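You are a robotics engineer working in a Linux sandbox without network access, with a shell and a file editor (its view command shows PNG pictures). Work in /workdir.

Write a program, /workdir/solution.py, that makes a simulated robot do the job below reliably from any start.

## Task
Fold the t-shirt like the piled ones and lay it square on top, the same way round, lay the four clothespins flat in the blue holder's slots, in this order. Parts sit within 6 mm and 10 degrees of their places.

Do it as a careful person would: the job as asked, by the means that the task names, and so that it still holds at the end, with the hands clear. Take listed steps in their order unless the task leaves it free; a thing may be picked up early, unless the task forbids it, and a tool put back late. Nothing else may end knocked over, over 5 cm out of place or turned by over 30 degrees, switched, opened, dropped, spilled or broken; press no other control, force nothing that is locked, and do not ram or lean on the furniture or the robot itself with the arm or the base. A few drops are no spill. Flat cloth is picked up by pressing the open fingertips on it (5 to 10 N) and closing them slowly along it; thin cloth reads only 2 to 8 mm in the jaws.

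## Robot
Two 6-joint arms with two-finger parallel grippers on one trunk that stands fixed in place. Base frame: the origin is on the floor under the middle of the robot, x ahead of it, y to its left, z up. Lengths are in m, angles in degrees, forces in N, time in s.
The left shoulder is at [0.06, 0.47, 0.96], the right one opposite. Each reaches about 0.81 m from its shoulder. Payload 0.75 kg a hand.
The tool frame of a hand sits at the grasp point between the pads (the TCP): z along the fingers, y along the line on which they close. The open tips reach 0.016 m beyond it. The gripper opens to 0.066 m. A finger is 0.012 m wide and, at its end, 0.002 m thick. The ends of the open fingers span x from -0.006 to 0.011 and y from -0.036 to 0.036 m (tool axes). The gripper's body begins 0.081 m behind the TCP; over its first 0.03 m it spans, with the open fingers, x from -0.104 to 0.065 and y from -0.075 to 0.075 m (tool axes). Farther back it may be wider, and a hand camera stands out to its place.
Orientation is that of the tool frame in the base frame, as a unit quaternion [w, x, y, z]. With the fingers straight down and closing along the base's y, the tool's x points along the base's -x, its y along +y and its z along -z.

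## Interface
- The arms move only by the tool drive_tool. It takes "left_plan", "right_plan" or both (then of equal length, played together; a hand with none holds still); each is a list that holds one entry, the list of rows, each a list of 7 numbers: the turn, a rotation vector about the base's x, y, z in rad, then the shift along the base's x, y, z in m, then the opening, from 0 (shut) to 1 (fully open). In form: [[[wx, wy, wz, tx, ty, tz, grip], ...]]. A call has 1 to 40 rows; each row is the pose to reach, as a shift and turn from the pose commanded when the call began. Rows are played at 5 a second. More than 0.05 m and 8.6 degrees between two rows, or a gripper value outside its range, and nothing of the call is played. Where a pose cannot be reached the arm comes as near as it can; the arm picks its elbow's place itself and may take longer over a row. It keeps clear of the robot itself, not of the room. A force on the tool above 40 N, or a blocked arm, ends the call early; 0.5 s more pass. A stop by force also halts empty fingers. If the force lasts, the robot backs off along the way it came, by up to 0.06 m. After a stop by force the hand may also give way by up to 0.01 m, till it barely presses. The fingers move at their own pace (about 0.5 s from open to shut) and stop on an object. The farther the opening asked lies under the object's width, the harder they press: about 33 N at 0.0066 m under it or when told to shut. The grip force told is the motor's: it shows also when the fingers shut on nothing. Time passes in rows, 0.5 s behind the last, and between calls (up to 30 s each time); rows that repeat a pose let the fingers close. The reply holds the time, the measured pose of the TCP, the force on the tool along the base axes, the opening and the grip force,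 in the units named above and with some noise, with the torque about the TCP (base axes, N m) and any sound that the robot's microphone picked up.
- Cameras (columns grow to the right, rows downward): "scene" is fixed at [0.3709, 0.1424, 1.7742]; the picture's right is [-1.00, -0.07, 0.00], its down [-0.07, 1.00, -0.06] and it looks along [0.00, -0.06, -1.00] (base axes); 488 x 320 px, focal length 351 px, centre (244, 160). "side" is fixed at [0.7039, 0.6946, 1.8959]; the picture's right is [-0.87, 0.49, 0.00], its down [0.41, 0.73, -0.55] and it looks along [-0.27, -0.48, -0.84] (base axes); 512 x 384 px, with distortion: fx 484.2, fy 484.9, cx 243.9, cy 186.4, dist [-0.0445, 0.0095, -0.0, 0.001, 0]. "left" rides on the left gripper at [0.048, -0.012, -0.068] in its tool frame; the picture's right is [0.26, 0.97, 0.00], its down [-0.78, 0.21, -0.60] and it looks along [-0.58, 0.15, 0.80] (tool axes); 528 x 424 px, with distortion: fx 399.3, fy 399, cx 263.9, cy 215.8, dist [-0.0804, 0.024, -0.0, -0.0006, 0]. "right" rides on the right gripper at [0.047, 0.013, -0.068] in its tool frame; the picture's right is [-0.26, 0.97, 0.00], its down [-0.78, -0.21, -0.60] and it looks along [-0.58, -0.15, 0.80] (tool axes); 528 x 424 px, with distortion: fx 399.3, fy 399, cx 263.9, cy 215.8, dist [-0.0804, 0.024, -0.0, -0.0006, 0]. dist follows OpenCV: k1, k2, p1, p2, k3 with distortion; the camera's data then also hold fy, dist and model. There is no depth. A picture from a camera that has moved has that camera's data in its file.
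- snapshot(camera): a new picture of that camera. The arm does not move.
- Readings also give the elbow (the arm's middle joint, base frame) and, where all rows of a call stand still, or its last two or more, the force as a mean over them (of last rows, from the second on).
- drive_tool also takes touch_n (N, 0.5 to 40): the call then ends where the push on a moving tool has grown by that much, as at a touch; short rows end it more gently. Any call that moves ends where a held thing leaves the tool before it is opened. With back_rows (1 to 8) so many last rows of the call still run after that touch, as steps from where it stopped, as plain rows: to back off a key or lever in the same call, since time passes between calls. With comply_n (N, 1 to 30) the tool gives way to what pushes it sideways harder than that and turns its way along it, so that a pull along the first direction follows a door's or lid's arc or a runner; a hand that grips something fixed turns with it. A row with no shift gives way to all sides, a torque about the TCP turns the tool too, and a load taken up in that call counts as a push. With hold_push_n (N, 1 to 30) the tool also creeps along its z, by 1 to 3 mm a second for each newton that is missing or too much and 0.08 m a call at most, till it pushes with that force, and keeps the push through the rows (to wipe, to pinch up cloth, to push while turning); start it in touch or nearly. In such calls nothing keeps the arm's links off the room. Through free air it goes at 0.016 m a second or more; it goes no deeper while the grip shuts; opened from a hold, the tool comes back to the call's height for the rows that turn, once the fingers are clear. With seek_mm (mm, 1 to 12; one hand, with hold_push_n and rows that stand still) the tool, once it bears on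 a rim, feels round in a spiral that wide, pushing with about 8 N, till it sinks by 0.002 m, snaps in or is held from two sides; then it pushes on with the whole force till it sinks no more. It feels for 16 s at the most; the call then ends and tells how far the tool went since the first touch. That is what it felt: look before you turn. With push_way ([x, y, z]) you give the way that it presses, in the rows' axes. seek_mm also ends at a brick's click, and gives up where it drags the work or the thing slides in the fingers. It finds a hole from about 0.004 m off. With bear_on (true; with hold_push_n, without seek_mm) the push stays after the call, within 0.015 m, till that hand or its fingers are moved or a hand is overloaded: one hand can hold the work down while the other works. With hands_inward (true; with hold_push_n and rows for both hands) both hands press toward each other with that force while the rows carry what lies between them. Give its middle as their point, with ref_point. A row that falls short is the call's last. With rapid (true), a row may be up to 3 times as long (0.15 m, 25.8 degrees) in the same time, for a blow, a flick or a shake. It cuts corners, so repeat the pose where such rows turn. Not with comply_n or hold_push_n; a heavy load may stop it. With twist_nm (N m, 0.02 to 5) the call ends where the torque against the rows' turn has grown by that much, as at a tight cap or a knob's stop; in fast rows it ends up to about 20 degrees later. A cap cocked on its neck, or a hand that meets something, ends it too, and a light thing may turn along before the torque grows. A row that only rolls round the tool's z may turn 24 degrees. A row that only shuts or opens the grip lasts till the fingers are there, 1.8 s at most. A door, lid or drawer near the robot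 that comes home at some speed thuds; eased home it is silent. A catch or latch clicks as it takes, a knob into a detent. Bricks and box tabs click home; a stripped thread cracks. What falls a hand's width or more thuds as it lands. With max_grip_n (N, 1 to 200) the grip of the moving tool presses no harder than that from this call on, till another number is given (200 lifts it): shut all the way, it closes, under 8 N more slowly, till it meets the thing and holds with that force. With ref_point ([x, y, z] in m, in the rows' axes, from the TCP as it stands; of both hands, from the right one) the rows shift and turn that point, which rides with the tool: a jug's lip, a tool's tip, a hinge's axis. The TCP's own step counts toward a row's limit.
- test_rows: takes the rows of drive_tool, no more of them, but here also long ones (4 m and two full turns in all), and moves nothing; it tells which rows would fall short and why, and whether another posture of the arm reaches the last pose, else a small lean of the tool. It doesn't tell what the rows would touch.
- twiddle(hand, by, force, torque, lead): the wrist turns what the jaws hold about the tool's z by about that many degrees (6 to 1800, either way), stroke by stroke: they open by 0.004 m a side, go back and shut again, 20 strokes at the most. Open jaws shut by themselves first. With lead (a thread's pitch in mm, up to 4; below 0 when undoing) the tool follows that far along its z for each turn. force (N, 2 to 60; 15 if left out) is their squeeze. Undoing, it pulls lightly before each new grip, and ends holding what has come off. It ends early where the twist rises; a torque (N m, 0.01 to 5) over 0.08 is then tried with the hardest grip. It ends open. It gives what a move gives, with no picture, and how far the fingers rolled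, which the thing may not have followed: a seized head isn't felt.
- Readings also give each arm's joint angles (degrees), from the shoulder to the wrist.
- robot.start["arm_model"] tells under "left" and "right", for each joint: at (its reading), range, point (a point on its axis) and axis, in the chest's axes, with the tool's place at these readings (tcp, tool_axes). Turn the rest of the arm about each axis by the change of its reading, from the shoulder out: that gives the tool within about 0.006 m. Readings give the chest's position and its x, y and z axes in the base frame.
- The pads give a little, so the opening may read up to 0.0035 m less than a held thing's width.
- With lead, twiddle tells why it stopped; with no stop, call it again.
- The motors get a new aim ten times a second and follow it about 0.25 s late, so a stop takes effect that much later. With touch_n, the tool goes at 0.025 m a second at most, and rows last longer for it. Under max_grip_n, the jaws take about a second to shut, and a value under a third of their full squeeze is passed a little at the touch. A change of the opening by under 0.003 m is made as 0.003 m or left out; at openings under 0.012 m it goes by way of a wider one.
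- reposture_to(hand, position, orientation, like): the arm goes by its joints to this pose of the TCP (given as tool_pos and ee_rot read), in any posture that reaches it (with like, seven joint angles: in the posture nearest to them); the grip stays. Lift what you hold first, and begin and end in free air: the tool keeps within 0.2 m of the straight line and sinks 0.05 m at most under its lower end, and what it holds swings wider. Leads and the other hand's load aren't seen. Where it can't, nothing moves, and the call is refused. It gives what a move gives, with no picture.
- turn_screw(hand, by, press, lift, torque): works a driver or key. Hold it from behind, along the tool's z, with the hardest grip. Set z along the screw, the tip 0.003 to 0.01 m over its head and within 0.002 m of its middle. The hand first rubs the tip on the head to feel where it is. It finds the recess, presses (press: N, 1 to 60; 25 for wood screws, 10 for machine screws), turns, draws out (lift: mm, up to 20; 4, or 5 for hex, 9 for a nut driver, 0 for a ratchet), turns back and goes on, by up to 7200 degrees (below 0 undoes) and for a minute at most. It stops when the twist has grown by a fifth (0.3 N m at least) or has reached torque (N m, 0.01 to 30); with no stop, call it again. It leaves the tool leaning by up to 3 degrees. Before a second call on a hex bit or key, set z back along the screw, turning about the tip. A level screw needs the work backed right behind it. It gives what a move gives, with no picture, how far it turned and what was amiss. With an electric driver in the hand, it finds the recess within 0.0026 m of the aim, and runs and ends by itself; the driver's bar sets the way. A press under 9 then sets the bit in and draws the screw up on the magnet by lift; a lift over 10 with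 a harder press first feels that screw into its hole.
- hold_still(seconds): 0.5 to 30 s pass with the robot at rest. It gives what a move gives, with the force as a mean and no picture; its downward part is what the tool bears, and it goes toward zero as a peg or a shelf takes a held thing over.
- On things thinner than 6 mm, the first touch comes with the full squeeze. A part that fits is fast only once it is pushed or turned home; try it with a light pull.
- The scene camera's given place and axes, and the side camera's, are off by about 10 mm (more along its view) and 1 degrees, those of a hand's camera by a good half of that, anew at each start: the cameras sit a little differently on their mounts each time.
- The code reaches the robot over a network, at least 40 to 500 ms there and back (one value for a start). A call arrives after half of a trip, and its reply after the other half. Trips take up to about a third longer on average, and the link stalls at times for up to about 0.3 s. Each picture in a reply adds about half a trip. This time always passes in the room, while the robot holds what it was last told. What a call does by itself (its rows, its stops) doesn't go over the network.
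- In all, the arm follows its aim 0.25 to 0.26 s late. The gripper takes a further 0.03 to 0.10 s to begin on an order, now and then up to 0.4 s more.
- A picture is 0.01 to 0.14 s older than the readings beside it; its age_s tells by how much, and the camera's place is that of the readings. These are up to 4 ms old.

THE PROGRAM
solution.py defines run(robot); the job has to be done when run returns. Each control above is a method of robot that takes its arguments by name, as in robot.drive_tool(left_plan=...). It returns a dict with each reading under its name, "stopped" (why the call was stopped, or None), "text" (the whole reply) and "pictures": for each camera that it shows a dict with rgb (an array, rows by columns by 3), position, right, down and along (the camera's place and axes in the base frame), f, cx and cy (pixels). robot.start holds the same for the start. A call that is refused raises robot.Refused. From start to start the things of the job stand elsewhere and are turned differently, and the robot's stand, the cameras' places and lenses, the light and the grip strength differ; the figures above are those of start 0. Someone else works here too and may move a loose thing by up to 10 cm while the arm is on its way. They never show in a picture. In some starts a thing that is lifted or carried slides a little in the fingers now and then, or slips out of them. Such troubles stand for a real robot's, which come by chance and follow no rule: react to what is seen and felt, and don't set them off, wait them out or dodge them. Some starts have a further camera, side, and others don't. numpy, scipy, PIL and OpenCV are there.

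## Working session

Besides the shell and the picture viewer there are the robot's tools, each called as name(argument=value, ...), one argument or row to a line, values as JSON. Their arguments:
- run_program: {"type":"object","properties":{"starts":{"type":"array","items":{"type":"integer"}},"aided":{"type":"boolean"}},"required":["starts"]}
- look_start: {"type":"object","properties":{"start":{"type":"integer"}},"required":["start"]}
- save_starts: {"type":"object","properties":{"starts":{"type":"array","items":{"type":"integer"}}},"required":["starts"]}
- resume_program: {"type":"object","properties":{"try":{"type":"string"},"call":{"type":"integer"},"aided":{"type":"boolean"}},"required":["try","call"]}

Start 0 reads:
clock: 0.0
left_tool_pos: [0.3191, 0.1541, 1.0552]
left_ee_rot: [-0.007, 0.001, 1.0, 0.009]
left_contact_force: [-1.1, -0.4, 0.0]
left_torque: [0.02, -0.01, 0.01]
left_finger_gap: 0.066
left_grasp_force: 0.1
left_joint angles: [50.6, 10.4, 0.0, 77.6, 0.0, 93.2, 50.5]
left_elbow: [0.132, 0.3828, 1.2441]
right_tool_pos: [0.3244, -0.1383, 0.9888]
right_ee_rot: [-0.006, -0.002, 1.0, -0.009]
right_contact_force: [-0.3, 0.9, 0.5]
right_torque: [0.01, 0.03, -0.04]
right_finger_gap: 0.066
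right_grasp_force: 0.2
right_joint angles: [51.5, 14.4, 0.0, 84.7, 0.0, 82.1, 51.2]
right_elbow: [0.1419, -0.366, 1.2359]
chest position: [0.0001, 0.0, 0.9599]
chest axes: [[1.0, 0.0, 0.0], [0.0, 1.0, 0.0], [0.0, 0.0, 1.0]]
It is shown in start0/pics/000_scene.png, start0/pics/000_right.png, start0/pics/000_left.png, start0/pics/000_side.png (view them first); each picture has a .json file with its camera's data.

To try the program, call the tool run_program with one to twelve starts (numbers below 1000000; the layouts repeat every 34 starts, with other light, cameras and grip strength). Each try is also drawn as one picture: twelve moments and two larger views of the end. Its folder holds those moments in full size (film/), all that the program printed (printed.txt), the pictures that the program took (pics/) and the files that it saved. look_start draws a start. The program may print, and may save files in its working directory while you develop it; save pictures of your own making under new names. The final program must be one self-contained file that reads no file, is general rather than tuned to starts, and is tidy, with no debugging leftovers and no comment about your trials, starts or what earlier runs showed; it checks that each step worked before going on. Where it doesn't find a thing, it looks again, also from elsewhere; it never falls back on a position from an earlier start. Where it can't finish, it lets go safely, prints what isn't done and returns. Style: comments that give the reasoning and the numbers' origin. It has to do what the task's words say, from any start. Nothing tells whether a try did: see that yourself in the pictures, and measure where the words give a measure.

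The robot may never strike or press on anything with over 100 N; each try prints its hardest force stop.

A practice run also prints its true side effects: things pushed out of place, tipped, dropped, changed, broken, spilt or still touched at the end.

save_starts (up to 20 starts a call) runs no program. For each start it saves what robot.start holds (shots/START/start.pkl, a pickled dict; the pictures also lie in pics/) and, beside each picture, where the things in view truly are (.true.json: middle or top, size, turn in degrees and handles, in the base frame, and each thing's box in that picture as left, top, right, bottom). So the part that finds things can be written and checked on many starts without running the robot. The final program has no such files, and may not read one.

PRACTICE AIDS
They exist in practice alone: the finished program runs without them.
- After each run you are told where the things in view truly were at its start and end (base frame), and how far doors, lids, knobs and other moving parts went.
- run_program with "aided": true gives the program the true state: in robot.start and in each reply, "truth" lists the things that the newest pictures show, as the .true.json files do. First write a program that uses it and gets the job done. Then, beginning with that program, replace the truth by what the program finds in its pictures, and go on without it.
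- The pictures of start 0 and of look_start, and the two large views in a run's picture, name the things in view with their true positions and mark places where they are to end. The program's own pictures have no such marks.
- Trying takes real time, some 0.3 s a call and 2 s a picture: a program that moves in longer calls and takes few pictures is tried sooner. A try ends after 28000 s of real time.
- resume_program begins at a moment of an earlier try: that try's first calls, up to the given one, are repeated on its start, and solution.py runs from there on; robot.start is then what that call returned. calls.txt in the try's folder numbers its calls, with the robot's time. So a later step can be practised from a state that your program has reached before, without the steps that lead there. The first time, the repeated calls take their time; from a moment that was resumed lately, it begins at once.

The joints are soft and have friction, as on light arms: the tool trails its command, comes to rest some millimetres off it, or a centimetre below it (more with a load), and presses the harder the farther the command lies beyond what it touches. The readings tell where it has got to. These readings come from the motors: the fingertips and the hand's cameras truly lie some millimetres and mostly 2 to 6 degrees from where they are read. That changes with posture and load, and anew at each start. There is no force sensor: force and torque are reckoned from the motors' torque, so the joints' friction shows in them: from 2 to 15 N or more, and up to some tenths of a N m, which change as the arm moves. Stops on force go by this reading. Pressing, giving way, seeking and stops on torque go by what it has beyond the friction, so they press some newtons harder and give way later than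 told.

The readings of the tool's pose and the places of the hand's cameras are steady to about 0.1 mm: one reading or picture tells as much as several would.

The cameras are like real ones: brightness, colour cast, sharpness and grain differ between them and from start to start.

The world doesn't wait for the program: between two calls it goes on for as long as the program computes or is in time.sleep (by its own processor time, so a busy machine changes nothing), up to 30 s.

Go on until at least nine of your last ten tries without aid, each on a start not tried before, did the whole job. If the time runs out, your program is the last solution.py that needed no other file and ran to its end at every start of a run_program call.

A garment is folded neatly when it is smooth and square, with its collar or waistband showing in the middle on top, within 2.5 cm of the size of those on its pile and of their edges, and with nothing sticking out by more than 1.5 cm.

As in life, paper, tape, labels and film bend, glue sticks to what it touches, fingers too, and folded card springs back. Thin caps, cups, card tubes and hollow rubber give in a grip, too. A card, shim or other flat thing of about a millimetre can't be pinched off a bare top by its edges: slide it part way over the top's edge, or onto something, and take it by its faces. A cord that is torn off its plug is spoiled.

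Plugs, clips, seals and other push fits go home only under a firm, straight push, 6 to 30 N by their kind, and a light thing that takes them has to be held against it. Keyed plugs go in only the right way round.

```bash
cd /workdir; ls -laR . | head -60; cat start0/pics/*.json; nproc; free -g
```

```text
.:
total 16
drwxr-xr-x  4 agent agent 4096 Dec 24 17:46 .
drwxr-xr-x 22 root  root  4096 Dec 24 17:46 ..
drwxr-xr-x  2 agent agent 4096 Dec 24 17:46 pics
drwxr-xr-x  3 agent agent 4096 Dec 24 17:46 start0

./pics:
total 8
drwxr-xr-x 2 agent agent 4096 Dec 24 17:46 .
drwxr-xr-x 4 agent agent 4096 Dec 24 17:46 ..

./start0:
total 12
drwxr-xr-x 3 agent agent 4096 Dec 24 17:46 .
drwxr-xr-x 4 agent agent 4096 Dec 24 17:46 ..
drwxr-xr-x 2 agent agent 4096 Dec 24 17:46 pics

./start0/pics:
total 1108
drwxr-xr-x 2 agent agent   4096 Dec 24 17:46 .
drwxr-xr-x 3 agent agent   4096 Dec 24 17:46 ..
-rw-r--r-- 1 agent agent    271 Jan  1  1970 000_left.json
-rw-r--r-- 1 agent agent 267695 Jan  1  1970 000_left.png
-rw-r--r-- 1 agent agent    276 Jan  1  1970 000_right.json
-rw-r--r-- 1 agent agent 308658 Jan  1  1970 000_right.png
-rw-r--r-- 1 agent agent    199 Jan  1  1970 000_scene.json
-rw-r--r-- 1 agent agent 217463 Jan  1  1970 000_scene.png
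-rw-r--r-- 1 agent agent    272 Jan  1  1970 000_side.json
-rw-r--r-- 1 agent agent 306829 Jan  1  1970 000_side.png
{"position": [0.2716, 0.1407, 1.1237], "right": [-0.254, 0.9671, 0.0195], "down": [0.7836, 0.1939, 0.5902], "along": [0.567, 0.1651, -0.807], "f": 399.3, "cx": 263.9, "cy": 215.8, "fy": 399.0, "dist": [-0.0804, 0.024, -0.0, -0.0006, 0], "model": "radial", "age_s": 0.031}{"position": [0.278, -0.1254, 1.0566], "right": [0.2525, 0.9674, -0.0192], "down": [0.7832, -0.1927, 0.5911], "along": [0.5682, -0.1643, -0.8063], "f": 399.3, "cx": 263.9, "cy": 215.8, "fy": 399.0, "dist": [-0.0804, 0.024, -0.0, -0.0006, 0], "model": "radial", "age_s": 0.021}{"position": [0.3709, 0.1424, 1.7742], "right": [-0.9974, -0.0716, 0.0], "down": [-0.0715, 0.9957, -0.0593], "along": [0.0042, -0.0592, -0.9982], "f": 351.0, "cx": 244.0, "cy": 160.0, "age_s": 0.058}{"position": [0.7039, 0.6946, 1.8959], "right": [-0.873, 0.4877, 0.0], "down": [0.4083, 0.7307, -0.5471], "along": [-0.2669, -0.4776, -0.8371], "f": 484.2, "cx": 243.9, "cy": 186.4, "fy": 484.9, "dist": [-0.0445, 0.0095, -0.0, 0.001, 0], "model": "radial", "age_s": 0.096}2
               total        used        free      shared  buff/cache   available
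Mem:               3           0           3           0           0           3
Swap:              0           0           0
```

View /workdir/start0/pics/000_scene.png

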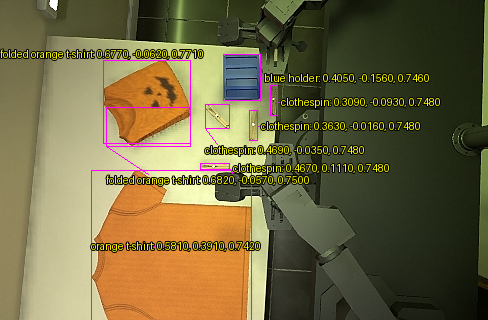

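View /workdir/start0/pics/000_right.png

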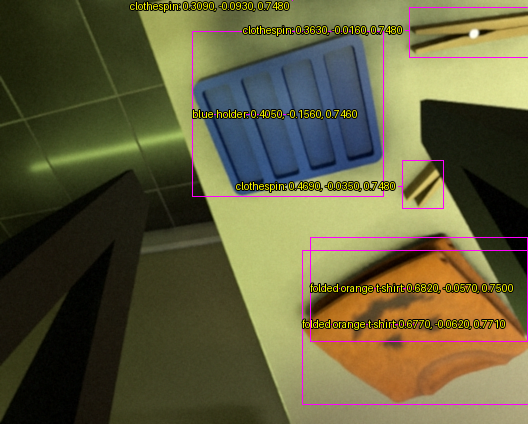

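View /workdir/start0/pics/000_left.png

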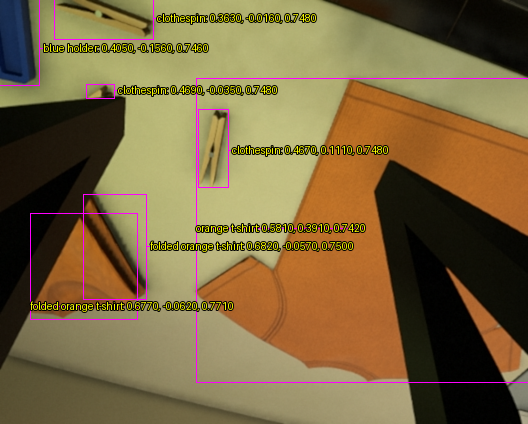

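View /workdir/start0/pics/000_side.png

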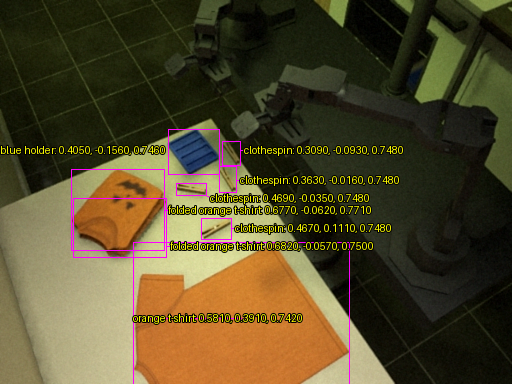

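save_starts(
  starts=[0,1,2,3,4,5,6,7,8,9,10,11,12,13,14,15,16,17,18,19],
)

```text
shots/0: start.pkl, pics/000_scene.true.json, pics/000_right.true.json, pics/000_left.true.json, pics/000_side.true.json
shots/1: start.pkl, pics/000_scene.true.json, pics/000_right.true.json, pics/000_left.true.json, pics/000_side.true.json
shots/2: start.pkl, pics/000_scene.true.json, pics/000_right.true.json, pics/000_left.true.json, pics/000_side.true.json
shots/3: start.pkl, pics/000_scene.true.json, pics/000_right.true.json, pics/000_left.true.json, pics/000_side.true.json
shots/4: start.pkl, pics/000_scene.true.json, pics/000_right.true.json, pics/000_left.true.json, pics/000_side.true.json
shots/5: start.pkl, pics/000_scene.true.json, pics/000_right.true.json, pics/000_left.true.json, pics/000_side.true.json
shots/6: start.pkl, pics/000_scene.true.json, pics/000_right.true.json, pics/000_left.true.json, pics/000_side.true.json
shots/7: start.pkl, pics/000_scene.true.json, pics/000_right.true.json, pics/000_left.true.json, pics/000_side.true.json
shots/8: start.pkl, pics/000_scene.true.json, pics/000_right.true.json, pics/000_left.true.json, pics/000_side.true.json
shots/9: start.pkl, pics/000_scene.true.json, pics/000_right.true.json, pics/000_left.true.json, pics/000_side.true.json
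shots/10: start.pkl, pics/000_scene.true.json, pics/000_right.true.json, pics/000_left.true.json, pics/000_side.true.json
shots/11: start.pkl, pics/000_scene.true.json, pics/000_right.true.json, pics/000_left.true.json, pics/000_side.true.json
shots/12: start.pkl, pics/000_scene.true.json, pics/000_right.true.json, pics/000_left.true.json, pics/000_side.true.json
shots/13: start.pkl, pics/000_scene.true.json, pics/000_right.true.json, pics/000_left.true.json, pics/000_side.true.json
shots/14: start.pkl, pics/000_scene.true.json, pics/000_right.true.json, pics/000_left.true.json, pics/000_side.true.json
shots/15: start.pkl, pics/000_scene.true.json, pics/000_right.true.json, pics/000_left.true.json, pics/000_side.true.json
shots/16: start.pkl, pics/000_scene.true.json, pics/000_right.true.json, pics/000_left.true.json, pics/000_side.true.json
shots/17: start.pkl, pics/000_scene.true.json, pics/000_right.true.json, pics/000_left.true.json, pics/000_side.true.json
shots/18: start.pkl, pics/000_scene.true.json, pics/000_right.true.json, pics/000_left.true.json, pics/000_side.true.json
shots/19: start.pkl, pics/000_scene.true.json, pics/000_right.true.json, pics/000_left.true.json, pics/000_side.true.json
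```

save_starts(
  starts=[20,21,22,23,24,25,26,27,28,29,30,31,32,33,34,35,36,37,38,39],
)

```text
shots/20: start.pkl, pics/000_scene.true.json, pics/000_right.true.json, pics/000_left.true.json, pics/000_side.true.json
shots/21: start.pkl, pics/000_scene.true.json, pics/000_right.true.json, pics/000_left.true.json, pics/000_side.true.json
shots/22: start.pkl, pics/000_scene.true.json, pics/000_right.true.json, pics/000_left.true.json, pics/000_side.true.json
shots/23: start.pkl, pics/000_scene.true.json, pics/000_right.true.json, pics/000_left.true.json, pics/000_side.true.json
shots/24: start.pkl, pics/000_scene.true.json, pics/000_right.true.json, pics/000_left.true.json, pics/000_side.true.json
shots/25: start.pkl, pics/000_scene.true.json, pics/000_right.true.json, pics/000_left.true.json, pics/000_side.true.json
shots/26: start.pkl, pics/000_scene.true.json, pics/000_right.true.json, pics/000_left.true.json, pics/000_side.true.json
shots/27: start.pkl, pics/000_scene.true.json, pics/000_right.true.json, pics/000_left.true.json, pics/000_side.true.json
shots/28: start.pkl, pics/000_scene.true.json, pics/000_right.true.json, pics/000_left.true.json, pics/000_side.true.json
shots/29: start.pkl, pics/000_scene.true.json, pics/000_right.true.json, pics/000_left.true.json, pics/000_side.true.json
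shots/30: start.pkl, pics/000_scene.true.json, pics/000_right.true.json, pics/000_left.true.json, pics/000_side.true.json
shots/31: start.pkl, pics/000_scene.true.json, pics/000_right.true.json, pics/000_left.true.json, pics/000_side.true.json
shots/32: start.pkl, pics/000_scene.true.json, pics/000_right.true.json, pics/000_left.true.json, pics/000_side.true.json
shots/33: start.pkl, pics/000_scene.true.json, pics/000_right.true.json, pics/000_left.true.json, pics/000_side.true.json
shots/34: start.pkl, pics/000_scene.true.json, pics/000_right.true.json, pics/000_left.true.json, pics/000_side.true.json
shots/35: start.pkl, pics/000_scene.true.json, pics/000_right.true.json, pics/000_left.true.json, pics/000_side.true.json
shots/36: start.pkl, pics/000_scene.true.json, pics/000_right.true.json, pics/000_left.true.json, pics/000_side.true.json
shots/37: start.pkl, pics/000_scene.true.json, pics/000_right.true.json, pics/000_left.true.json, pics/000_side.true.json
shots/38: start.pkl, pics/000_scene.true.json, pics/000_right.true.json, pics/000_left.true.json, pics/000_side.true.json
shots/39: start.pkl, pics/000_scene.true.json, pics/000_right.true.json, pics/000_left.true.json, pics/000_side.true.json
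```

```bash
cd /workdir; ls shots/0 shots/0/pics; cat shots/0/pics/000_scene.true.json; python3 -c "
import pickle
d=pickle.load(open('shots/0/start.pkl','rb'))
for k,v in d.items():
    if k=='pictures':
        for c,p in v.items(): print(c,{a:(b if a!='rgb' else b.shape) for a,b in p.items()})
    else: print(k,':',v)
"; python3 -V; pip list 2>/dev/null
```

```text
shots/0:
pics
start.pkl

shots/0/pics:
000_left.json
000_left.png
000_left.true.json
000_right.json
000_right.png
000_right.true.json
000_scene.json
000_scene.png
000_scene.true.json
000_side.json
000_side.png
000_side.true.json
{"time_s": 0.0, "things": [{"name": "orange t-shirt", "centre": [0.581, 0.391, 0.742], "corners": [[0.346, 0.553, 0.742], [0.353, 0.22, 0.742], [0.701, 0.141, 0.743], [0.691, 0.646, 0.743]], "top_z": 0.748, "own_corners": [[0.353, 0.22, 0.742], [0.346, 0.553, 0.742], [0.691, 0.646, 0.743], [0.701, 0.141, 0.743]], "lies_open": 1.0, "neck": [0.784, 0.395, 0.742], "box": [91, 170, 251, 320]}, {"name": "blue holder", "centre": [0.405, -0.156, 0.746], "size": [0.132, 0.106, 0.013], "yaw": -85.0, "tilt": 0, "foot_top_z": [0.74, 0.753], "box": [223, 54, 260, 100]}, {"name": "clothespin", "centre": [0.363, -0.016, 0.748], "size": [0.084, 0.016, 0.016], "yaw": 87.0, "tilt": 0, "foot_top_z": [0.74, 0.756], "box": [249, 110, 257, 140]}, {"name": "clothespin", "centre": [0.309, -0.093, 0.748], "size": [0.084, 0.016, 0.016], "yaw": 89.0, "tilt": 0, "foot_top_z": [0.74, 0.756], "box": [270, 85, 277, 115]}, {"name": "clothespin", "centre": [0.469, -0.035, 0.748], "size": [0.084, 0.016, 0.016], "yaw": 138.0, "tilt": 0, "foot_top_z": [0.74, 0.756], "box": [205, 104, 229, 128]}, {"name": "clothespin", "centre": [0.467, 0.111, 0.748], "size": [0.084, 0.016, 0.016], "yaw": -178.0, "tilt": 0, "foot_top_z":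 [0.74, 0.756], "box": [200, 163, 229, 169]}, {"name": "folded orange t-shirt", "centre": [0.677, -0.062, 0.771], "size": [0.189, 0.229, 0.021], "yaw": -59.0, "tilt": 0, "foot_top_z": [0.761, 0.782], "box": [103, 60, 190, 143]}, {"name": "folded orange t-shirt", "centre": [0.682, -0.057, 0.75], "size": [0.189, 0.229, 0.021], "yaw": -61.0, "tilt": 0, "foot_top_z": [0.738, 0.762], "box": [106, 107, 190, 146]}]}stopped : None
text : clock: 0.0
left_tool_pos: [0.3191, 0.1541, 1.0552]
left_ee_rot: [-0.007, 0.001, 1.0, 0.009]
left_contact_force: [-1.1, -0.4, 0.0]
left_torque: [0.02, -0.01, 0.01]
left_finger_gap: 0.066
left_grasp_force: 0.1
left_joint angles: [50.6, 10.4, 0.0, 77.6, 0.0, 93.2, 50.5]
left_elbow: [0.132, 0.3828, 1.2441]
right_tool_pos: [0.3244, -0.1383, 0.9888]
right_ee_rot: [-0.006, -0.002, 1.0, -0.009]
right_contact_force: [-0.3, 0.9, 0.5]
right_torque: [0.01, 0.03, -0.04]
right_finger_gap: 0.066
right_grasp_force: 0.2
right_joint angles: [51.5, 14.4, 0.0, 84.7, 0.0, 82.1, 51.2]
right_elbow: [0.1419, -0.366, 1.2359]
chest position: [0.0001, 0.0, 0.9599]
chest axes: [[1.0, 0.0, 0.0], [0.0, 1.0, 0.0], [0.0, 0.0, 1.0]]
clock : 0.0
left_tool_pos : [0.3191, 0.1541, 1.0552]
left_ee_rot : [-0.007, 0.001, 1.0, 0.009]
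left_contact_force : [-1.1, -0.4, 0.0]
left_torque : [0.02, -0.01, 0.01]
left_finger_gap : 0.066
left_grasp_force : 0.1
left_joint angles : [50.6, 10.4, 0.0, 77.6, 0.0, 93.2, 50.5]
left_elbow : [0.132, 0.3828, 1.2441]
right_tool_pos : [0.3244, -0.1383, 0.9888]
right_ee_rot : [-0.006, -0.002, 1.0, -0.009]
right_contact_force : [-0.3, 0.9, 0.5]
right_torque : [0.01, 0.03, -0.04]
right_finger_gap : 0.066
right_grasp_force : 0.2
right_joint angles : [51.5, 14.4, 0.0, 84.7, 0.0, 82.1, 51.2]
right_elbow : [0.1419, -0.366, 1.2359]
chest position : [0.0001, 0.0, 0.9599]
chest axes : [[1.0, 0.0, 0.0], [0.0, 1.0, 0.0], [0.0, 0.0, 1.0]]
scene {'position': array([0.3709, 0.1424, 1.7742]), 'right': array([-0.9974, -0.0716,  0.    ]), 'down': array([-0.0715,  0.9957, -0.0593]), 'along': array([ 0.0042, -0.0592, -0.9982]), 'f': 351.0, 'cx': 244.0, 'cy': 160.0, 'age_s': 0.058, 'rgb': (320, 488, 3)}
right {'position': array([ 0.278 , -0.1254,  1.0566]), 'right': array([ 0.2525,  0.9674, -0.0192]), 'down': array([ 0.7832, -0.1927,  0.5911]), 'along': array([ 0.5682, -0.1643, -0.8063]), 'f': 399.3, 'cx': 263.9, 'cy': 215.8, 'fy': 399.0, 'dist': array([-0.0804,  0.024 , -0.    , -0.0006,  0.    ]), 'model': 'radial', 'age_s': 0.021, 'rgb': (424, 528, 3)}
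left {'position': array([0.2716, 0.1407, 1.1237]), 'right': array([-0.254 ,  0.9671,  0.0195]), 'down': array([0.7836, 0.1939, 0.5902]), 'along': array([ 0.567 ,  0.1651, -0.807 ]), 'f': 399.3, 'cx': 263.9, 'cy': 215.8, 'fy': 399.0, 'dist': array([-0.0804,  0.024 , -0.    , -0.0006,  0.    ]), 'model': 'radial', 'age_s': 0.031, 'rgb': (424, 528, 3)}
side {'position': array([0.7039, 0.6946, 1.8959]), 'right': array([-0.873 ,  0.4877,  0.    ]), 'down': array([ 0.4083,  0.7307, -0.5471]), 'along': array([-0.2669, -0.4776, -0.8371]), 'f': 484.2, 'cx': 243.9, 'cy': 186.4, 'fy': 484.9, 'dist': array([-0.0445,  0.0095, -0.    ,  0.001 ,  0.    ]), 'model': 'radial', 'age_s': 0.096, 'rgb': (384, 512, 3)}
arm_model : {'left': {'at': [50.62, 10.42, 0.0, 77.58, 0.02, 93.25, 50.48], 'range': [[-175.0, 175.0], [-104.0, 70.0], [0.0, 0.0], [2.0, 178.0], [-175.0, 175.0], [-105.0, 126.0], [-175.0, 175.0]], 'point': [[0.06, 0.47, -0.048], [0.06, 0.47, 0.0], [0.06, 0.47, 0.0], [0.1316, 0.3828, 0.2843], [0.2584, 0.2283, 0.2913], [0.3218, 0.151, 0.2947], [0.3203, 0.1528, 0.19]], 'axis': [[0.0, 0.0, -1.0], [0.773, 0.6344, 0.0], [0.0, 0.0, 0.0], [0.773, 0.6344, 0.0], [-0.634, 0.7725, -0.0349], [0.773, 0.6344, -0.0004], [0.0142, -0.0166, 0.9998]], 'slides': [False, False, False, False, False, False, False], 'tcp': [0.3191, 0.1543, 0.095], 'tool_axes': [[-0.9999, 0.0016, 0.0134], [0.0018, 0.9999, 0.0166], [-0.0134, 0.0166, -0.9998]]}, 'right': {'at': [51.45, 14.41, 0.0, 84.66, -0.01, 82.14, 51.19], 'range': [[-175.0, 175.0], [-104.0, 70.0], [0.0, 0.0], [2.0, 178.0], [-175.0, 175.0], [-105.0, 126.0], [-175.0, 175.0]], 'point': [[0.06, -0.47, -0.048], [0.06, -0.47, 0.0], [0.06, -0.47, 0.0], [0.1425, -0.3665, 0.2757], [0.2655, -0.212, 0.2442], [0.3271, -0.1348, 0.2284], [0.3257, -0.1366, 0.1237]],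 'axis': [[0.0, 0.0, 1.0], [-0.7821, 0.6232, 0.0], [0.0, 0.0, 0.0], [-0.7821, 0.6232, 0.0], [0.6154, 0.7723, -0.1578], [-0.7821, 0.6231, -0.0003], [-0.0131, -0.0168, -0.9998]], 'slides': [False, False, False, False, False, False, False], 'tcp': [0.3245, -0.1382, 0.0287], 'tool_axes': [[-0.9999, -0.0037, 0.0123], [-0.0039, 0.9999, -0.0168], [-0.0123, -0.0168, -0.9998]]}}
Python 3.13.15
```

```bash
cd /workdir; cat > mont.py <<'E'
import pickle,sys,numpy as np,cv2
def load(s): return pickle.load(open(f'shots/{s}/start.pkl','rb'))
def mont(ims,cols,path,scale=1):
    h=max(i.shape[0] for i in ims); w=max(i.shape[1] for i in ims)
    rows=(len(ims)+cols-1)//cols
    M=np.zeros((rows*h,cols*w,3),np.uint8)
    for k,i in enumerate(ims):
        r,c=divmod(k,cols); M[r*h:r*h+i.shape[0],c*w:c*w+i.shape[1]]=i
    if scale!=1: M=cv2.resize(M,None,fx=scale,fy=scale,interpolation=cv2.INTER_CUBIC)
    cv2.imwrite(path,M[:,:,::-1])
if __name__=='__main__':
    for g in range(0,40,12):
        ims=[]
        for s in range(g,min(g+12,40)):
            im=load(s)['pictures']['scene']['rgb'].copy()
            cv2.putText(im,str(s),(5,20),0,0.7,(255,0,255),2); ims.append(im)
        mont(ims,3,f'pics/m_scene{g}.png')
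E
python3 mont.py; python3 -c "
import json,pickle
for s in range(40):
    d=pickle.load(open(f'shots/{s}/start.pkl','rb'))
    T={}
    print(s,list(d['pictures']),d['pictures']['scene']['position'],d['pictures']['scene']['f'],d['left_tool_pos'],d['right_tool_pos'],d['arm_model']['left']['point'][1],d['chest position'])
    for t in json.load(open(f'shots/{s}/pics/000_scene.true.json'))['things']:
        print('    ',t['name'],t['centre'],t.get('size',''),t.get('yaw',''),t.get('own_corners',''),t.get('neck',''))
" > layouts.txt; head -130 layouts.txt
```

```text
0 ['scene', 'right', 'left', 'side'] [0.3709 0.1424 1.7742] 351.0 [0.3191, 0.1541, 1.0552] [0.3244, -0.1383, 0.9888] [0.06, 0.47, 0.0] [0.0001, 0.0, 0.9599]
     orange t-shirt [0.581, 0.391, 0.742]   [[0.353, 0.22, 0.742], [0.346, 0.553, 0.742], [0.691, 0.646, 0.743], [0.701, 0.141, 0.743]] [0.784, 0.395, 0.742]
     blue holder [0.405, -0.156, 0.746] [0.132, 0.106, 0.013] -85.0  
     clothespin [0.363, -0.016, 0.748] [0.084, 0.016, 0.016] 87.0  
     clothespin [0.309, -0.093, 0.748] [0.084, 0.016, 0.016] 89.0  
     clothespin [0.469, -0.035, 0.748] [0.084, 0.016, 0.016] 138.0  
     clothespin [0.467, 0.111, 0.748] [0.084, 0.016, 0.016] -178.0  
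     folded orange t-shirt [0.677, -0.062, 0.771] [0.189, 0.229, 0.021] -59.0  
     folded orange t-shirt [0.682, -0.057, 0.75] [0.189, 0.229, 0.021] -61.0  
1 ['scene', 'right', 'left', 'side'] [0.5395 0.2255 2.0682] 439.6 [0.3334, 0.1188, 0.9881] [0.3671, -0.1993, 1.0256] [0.06, 0.47, 0.0] [0.0, 0.0001, 0.9601]
     orange t-shirt [0.561, 0.237, 0.742]   [[0.328, 0.073, 0.742], [0.331, 0.406, 0.742], [0.679, 0.488, 0.743], [0.673, -0.017, 0.743]] [0.764, 0.235, 0.742]
     blue holder [0.384, -0.305, 0.746] [0.132, 0.106, 0.013] -81.0  
     clothespin [0.339, -0.029, 0.748] [0.084, 0.016, 0.016] 104.0  
     clothespin [0.297, -0.139, 0.748] [0.084, 0.016, 0.016] -79.0  
     clothespin [0.369, -0.146, 0.748] [0.084, 0.016, 0.016] 60.0  
     clothespin [0.422, -0.015, 0.748] [0.084, 0.016, 0.016] -81.0  
     folded orange t-shirt [0.612, -0.222, 0.771] [0.189, 0.229, 0.021] -100.0  
     folded orange t-shirt [0.622, -0.224, 0.75] [0.189, 0.229, 0.021] -103.0  
2 ['scene', 'right', 'left', 'side'] [0.3623 0.0764 1.7391] 292.4 [0.2704, 0.1047, 1.0716] [0.3709, -0.1914, 1.0133] [0.06, 0.47, 0.0] [-0.0001, 0.0001, 0.9599]
     orange t-shirt [0.568, 0.251, 0.742]   [[0.337, 0.084, 0.742], [0.337, 0.417, 0.742], [0.683, 0.503, 0.743], [0.683, -0.002, 0.743]] [0.771, 0.251, 0.742]
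     blue holder [0.438, -0.229, 0.746] [0.132, 0.106, 0.013] 90.0  
     clothespin [0.355, -0.104, 0.748] [0.084, 0.016, 0.016] 86.0  
     clothespin [0.433, 0.002, 0.748] [0.084, 0.016, 0.016] 1.0  
     clothespin [0.422, -0.072, 0.748] [0.084, 0.016, 0.016] 112.0  
     clothespin [0.49, -0.103, 0.748] [0.084, 0.016, 0.016] -110.0  
     folded orange t-shirt [0.66, -0.131, 0.771] [0.189, 0.229, 0.021] -93.0  
     folded orange t-shirt [0.67, -0.131, 0.75] [0.189, 0.229, 0.021] -95.0  
3 ['scene', 'right', 'left', 'side'] [ 0.5274 -0.0984  1.705 ] 407.7 [0.2796, 0.0745, 1.071] [0.3533, -0.2719, 1.019] [0.06, 0.47, 0.0] [-0.0001, -0.0002, 0.9599]
     orange t-shirt [0.529, 0.22, 0.742]   [[0.301, 0.049, 0.742], [0.294, 0.382, 0.742], [0.639, 0.475, 0.743], [0.649, -0.03, 0.743]] [0.732, 0.224, 0.742]
     blue holder [0.382, -0.278, 0.746] [0.132, 0.106, 0.013] -179.0  
     clothespin [0.299, -0.152, 0.748] [0.084, 0.016, 0.016] 86.0  
     clothespin [0.26, -0.214, 0.748] [0.084, 0.016, 0.016] 98.0  
     clothespin [0.332, -0.046, 0.748] [0.084, 0.016, 0.016] -66.0  
     clothespin [0.418, -0.129, 0.748] [0.084, 0.016, 0.016] 59.0  
     folded orange t-shirt [0.617, -0.207, 0.771] [0.189, 0.229, 0.021] -73.0  
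     folded orange t-shirt [0.627, -0.196, 0.75] [0.189, 0.229, 0.021] -76.0  
4 ['scene', 'right', 'left', 'side'] [0.6949 0.0664 2.051 ] 439.6 [0.284, 0.0551, 1.0752] [0.3707, -0.245, 1.0037] [0.06, 0.47, 0.0] [-0.0, 0.0001, 0.9599]
     orange t-shirt [0.58, 0.223, 0.742]   [[0.338, 0.072, 0.742], [0.36, 0.404, 0.742], [0.711, 0.467, 0.743], [0.678, -0.037, 0.743]] [0.782, 0.209, 0.742]
     blue holder [0.375, -0.303, 0.746] [0.132, 0.106, 0.013] -95.0  
     clothespin [0.343, -0.095, 0.748] [0.084, 0.016, 0.016] 103.0  
     clothespin [0.403, -0.045, 0.748] [0.084, 0.016, 0.016] -66.0  
     clothespin [0.42, -0.161, 0.748] [0.084, 0.016, 0.016] -99.0  
     clothespin [0.466, -0.215, 0.748] [0.084, 0.016, 0.016] -87.0  
     folded orange t-shirt [0.614, -0.224, 0.771] [0.189, 0.229, 0.021] -90.0  
     folded orange t-shirt [0.624, -0.221, 0.75] [0.189, 0.229, 0.021] -92.0  
5 ['scene', 'right', 'left', 'side'] [0.07   0.1217 2.0916] 439.6 [0.3292, 0.1272, 1.007] [0.3301, -0.1241, 1.006] [0.06, 0.47, 0.0] [0.0001, -0.0002, 0.9602]
     orange t-shirt [0.527, 0.249, 0.742]   [[0.328, 0.045, 0.742], [0.27, 0.373, 0.742], [0.596, 0.518, 0.743], [0.684, 0.02, 0.743]] [0.727, 0.284, 0.742]
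     blue holder [0.29, -0.233, 0.746] [0.132, 0.106, 0.013] -84.0  
     clothespin [0.252, -0.077, 0.748] [0.084, 0.016, 0.016] 89.0  
     clothespin [0.294, -0.081, 0.748] [0.084, 0.016, 0.016] -91.0  
     clothespin [0.455, -0.009, 0.748] [0.084, 0.016, 0.016] 78.0  
     clothespin [0.369, 0.004, 0.748] [0.084, 0.016, 0.016] -123.0  
     folded orange t-shirt [0.587, -0.187, 0.771] [0.189, 0.229, 0.021] -95.0  
     folded orange t-shirt [0.597, -0.189, 0.75] [0.189, 0.229, 0.021] -98.0  
6 ['scene', 'right', 'left', 'side'] [0.2513 0.0625 1.7483] 330.0 [0.3408, 0.0935, 0.9873] [0.3494, -0.299, 0.9966] [0.06, 0.47, 0.0] [0.0, -0.0001, 0.9599]
     orange t-shirt [0.494, 0.239, 0.742]   [[0.255, 0.083, 0.742], [0.271, 0.416, 0.742], [0.621, 0.485, 0.743], [0.597, -0.019, 0.743]] [0.697, 0.229, 0.742]
     blue holder [0.322, -0.287, 0.746] [0.132, 0.106, 0.013] 168.0  
     clothespin [0.298, -0.042, 0.748] [0.084, 0.016, 0.016] -112.0  
     clothespin [0.266, -0.176, 0.748] [0.084, 0.016, 0.016] -16.0  
     clothespin [0.41, -0.047, 0.748] [0.084, 0.016, 0.016] 104.0  
     clothespin [0.344, -0.157, 0.748] [0.084, 0.016, 0.016] -94.0  
     folded orange t-shirt [0.603, -0.251, 0.771] [0.189, 0.229, 0.021] -79.0  
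     folded orange t-shirt [0.614, -0.238, 0.75] [0.189, 0.229, 0.021] -82.0  
7 ['scene', 'right', 'left', 'side'] [0.3394 0.0239 1.7596] 318.5 [0.3395, 0.0988, 1.0364] [0.3905, -0.2974, 1.0448] [0.06, 0.47, 0.0] [-0.0, 0.0, 0.9603]
     orange t-shirt [0.591, 0.224, 0.742]   [[0.344, 0.081, 0.742], [0.377, 0.413, 0.742], [0.73, 0.464, 0.743], [0.681, -0.038, 0.743]] [0.793, 0.205, 0.742]
     blue holder [0.397, -0.291, 0.746] [0.132, 0.106, 0.013] -90.0  
     clothespin [0.339, -0.139, 0.748] [0.084, 0.016, 0.016] -91.0  
     clothespin [0.411, -0.025, 0.748] [0.084, 0.016, 0.016] -121.0  
     clothespin [0.502, -0.282, 0.748] [0.084, 0.016, 0.016] -96.0  
     clothespin [0.492, -0.131, 0.748] [0.084, 0.016, 0.016] -128.0  
     folded orange t-shirt [0.732, -0.201, 0.771] [0.189, 0.229, 0.021] -84.0  
8 ['scene', 'right', 'left', 'side'] [ 0.3927 -0.1273  2.1108] 439.6 [0.2877, 0.0295, 1.0525] [0.3478, -0.2313, 1.0381] [0.06, 0.47, 0.0] [-0.0, 0.0001, 0.9598]
     orange t-shirt [0.529, 0.226, 0.742]   [[0.289, 0.071, 0.742], [0.306, 0.404, 0.742], [0.656, 0.472, 0.743], [0.631, -0.032, 0.743]] [0.732, 0.216, 0.742]
     blue holder [0.374, -0.328, 0.746] [0.132, 0.106, 0.013] 3.0  
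     clothespin [0.285, -0.097, 0.748] [0.084, 0.016, 0.016] -122.0  
     clothespin [0.346, -0.082, 0.748] [0.084, 0.016, 0.016] -99.0  
     clothespin [0.37, -0.189, 0.748] [0.084, 0.016, 0.016] 106.0  
     clothespin [0.428, -0.154, 0.748] [0.084, 0.016, 0.016] -96.0  
     folded orange t-shirt [0.666, -0.239, 0.771] [0.189, 0.229, 0.021] -80.0  
     folded orange t-shirt [0.677, -0.228, 0.75] [0.189, 0.229, 0.021] -83.0  
9 ['scene', 'right', 'left', 'side'] [0.0053 0.1326 1.6983] 432.1 [0.3309, 0.1247, 1.0388] [0.3539, -0.2211, 1.0122] [0.06, 0.47, 0.0] [-0.0001, 0.0, 0.9599]
     orange t-shirt [0.452, 0.281, 0.742]   [[0.214, 0.124, 0.742], [0.228, 0.457, 0.742], [0.577, 0.528, 0.743], [0.556, 0.024, 0.743]] [0.655, 0.273, 0.742]
     blue holder [0.286, -0.257, 0.746] [0.132, 0.106, 0.013] -179.0  
     clothespin [0.271, 0.03, 0.748] [0.084, 0.016, 0.016] 84.0  
     clothespin [0.253, -0.106, 0.748] [0.084, 0.016, 0.016] -101.0  
     clothespin [0.33, -0.106, 0.748] [0.084, 0.016, 0.016] 127.0  
     clothespin [0.439, 0.002, 0.748] [0.084, 0.016, 0.016] 161.0  
     folded orange t-shirt [0.508, -0.198, 0.771] [0.189, 0.229, 0.021] -87.0  
     folded orange t-shirt [0.519, -0.192, 0.75] [0.189, 0.229, 0.021] -89.0  
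10 ['scene', 'right', 'left', 'side'] [0.1281 0.0869 1.7499] 439.6 [0.3511, 0.0327, 0.9909] [0.3316, -0.2541, 1.0364] [0.06, 0.47, 0.0] [0.0001, -0.0001, 0.9599]
     orange t-shirt [0.51, 0.231, 0.742]   [[0.274, 0.07, 0.742], [0.283, 0.403, 0.742], [0.632, 0.48, 0.743], [0.618, -0.024, 0.743]] [0.713, 0.226, 0.742]
     blue holder [0.278, -0.307, 0.746] [0.132, 0.106, 0.013] -85.0  
     clothespin [0.244, -0.088, 0.748] [0.084, 0.016, 0.016] 73.0  
     clothespin [0.291, -0.169, 0.748] [0.084, 0.016, 0.016] -90.0  
     clothespin [0.39, -0.088, 0.748] [0.084, 0.016, 0.016] -34.0  
     clothespin [0.373, -0.224, 0.748] [0.084, 0.016, 0.016] -102.0  
     folded orange t-shirt [0.584, -0.192, 0.771] [0.189, 0.229, 0.021] -73.0  
     folded orange t-shirt [0.593, -0.18, 0.75] [0.189, 0.229, 0.021] -76.0  
11 ['scene', 'right', 'left', 'side'] [0.5337 0.1229 1.7545] 322.4 [0.3462, 0.0702, 0.9886] [0.3171, -0.1562, 1.0541] [0.06, 0.47, 0.0] [-0.0, 0.0, 0.9598]
     orange t-shirt [0.577, 0.305, 0.742]   [[0.345, 0.139, 0.742], [0.346, 0.472, 0.742], [0.692, 0.557, 0.743], [0.691, 0.052, 0.743]] [0.78, 0.305, 0.742]
     blue holder [0.427, -0.281, 0.746] [0.132, 0.106, 0.013] -177.0  
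     clothespin [0.351, -0.061, 0.748] [0.084, 0.016, 0.016] -63.0  
     clothespin [0.374, -0.164, 0.748] [0.084, 0.016, 0.016] -98.0  
     clothespin [0.502, -0.018, 0.748] [0.084, 0.016, 0.016] 35.0  
     clothespin [0.446, -0.098, 0.748] [0.084, 0.016, 0.016] -8.0  
12 ['scene', 'right', 'left', 'side'] [0.5603 0.0253 1.7183] 377.6 [0.3488, 0.0542, 0.9991] [0.4294, -0.3183, 1.0238] [0.06, 0.47, 0.0] [-0.0, 0.0001, 0.96]
     orange t-shirt [0.534, 0.217, 0.742]   [[0.306, 0.047, 0.742], [0.3, 0.379, 0.742], [0.645, 0.471, 0.743], [0.653, -0.033, 0.743]] [0.737, 0.221, 0.742]
     blue holder [0.361, -0.315, 0.746] [0.132, 0.106, 0.013] -164.0  
     clothespin [0.279, -0.071, 0.748] [0.084, 0.016, 0.016] 82.0  
     clothespin [0.326, -0.051, 0.748] [0.084, 0.016, 0.016] -90.0  
     clothespin [0.407, -0.035, 0.748] [0.084, 0.016, 0.016] 102.0  
     clothespin [0.358, -0.17, 0.748] [0.084, 0.016, 0.016] -82.0  
     folded orange t-shirt [0.627, -0.218, 0.771] [0.189, 0.229, 0.021] -80.0  
     folded orange t-shirt [0.638, -0.206, 0.75] [0.189, 0.229, 0.021] -82.0  
13 ['scene', 'right', 'left', 'side'] [0.4751 0.0222 1.7563] 439.6 [0.3775, 0.178, 0.9886] [0.3342, -0.1133, 1.0232] [0.06, 0.47, 0.0] [-0.0, 0.0, 0.9599]
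     orange t-shirt [0.523, 0.341, 0.742]   [[0.304, 0.158, 0.742], [0.28, 0.49, 0.742], [0.619, 0.601, 0.743], [0.656, 0.097, 0.743]] [0.725, 0.356, 0.742]
     blue holder [0.387, -0.207, 0.746] [0.132, 0.106, 0.013] -80.0  
     clothespin [0.309, -0.103, 0.748] [0.084, 0.016, 0.016] 175.0  
     clothespin [0.34, -0.002, 0.748] [0.084, 0.016, 0.016] -93.0  
     clothespin [0.39, -0.031, 0.748] [0.084, 0.016, 0.016] 102.0  
     clothespin [0.412, 0.081, 0.748] [0.084, 0.016, 0.016] 58.0  
     folded orange t-shirt [0.621, -0.102, 0.771] [0.189, 0.229, 0.021] -95.0  
     folded orange t-shirt [0.631, -0.104, 0.75] [0.189, 0.229, 0.021] -98.0  
14 ['scene', 'right', 'left', 'side'] [0.7739 0.0299 2.0338] 439.6 [0.3402, 0.096, 0.9913] [0.3284, -0.1307, 1.0536] [0.06, 0.47, 0.0] [0.0001, -0.0, 0.9601]
     orange t-shirt [0.564, 0.273, 0.742]   [[0.327, 0.114, 0.742], [0.338, 0.447, 0.742], [0.687, 0.522, 0.743], [0.671, 0.017, 0.743]] [0.767, 0.267, 0.742]
     blue holder [0.413, -0.245, 0.746] [0.132, 0.106, 0.013] -123.0  
     clothespin [0.351, -0.078, 0.748] [0.084, 0.016, 0.016] 95.0  
     clothespin [0.399, -0.089, 0.748] [0.084, 0.016, 0.016] -82.0  
     clothespin [0.445, -0.081, 0.748] [0.084, 0.016, 0.016] 91.0  
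     clothespin [0.537, 0.023, 0.748] [0.084, 0.016, 0.016] -107.0  
```

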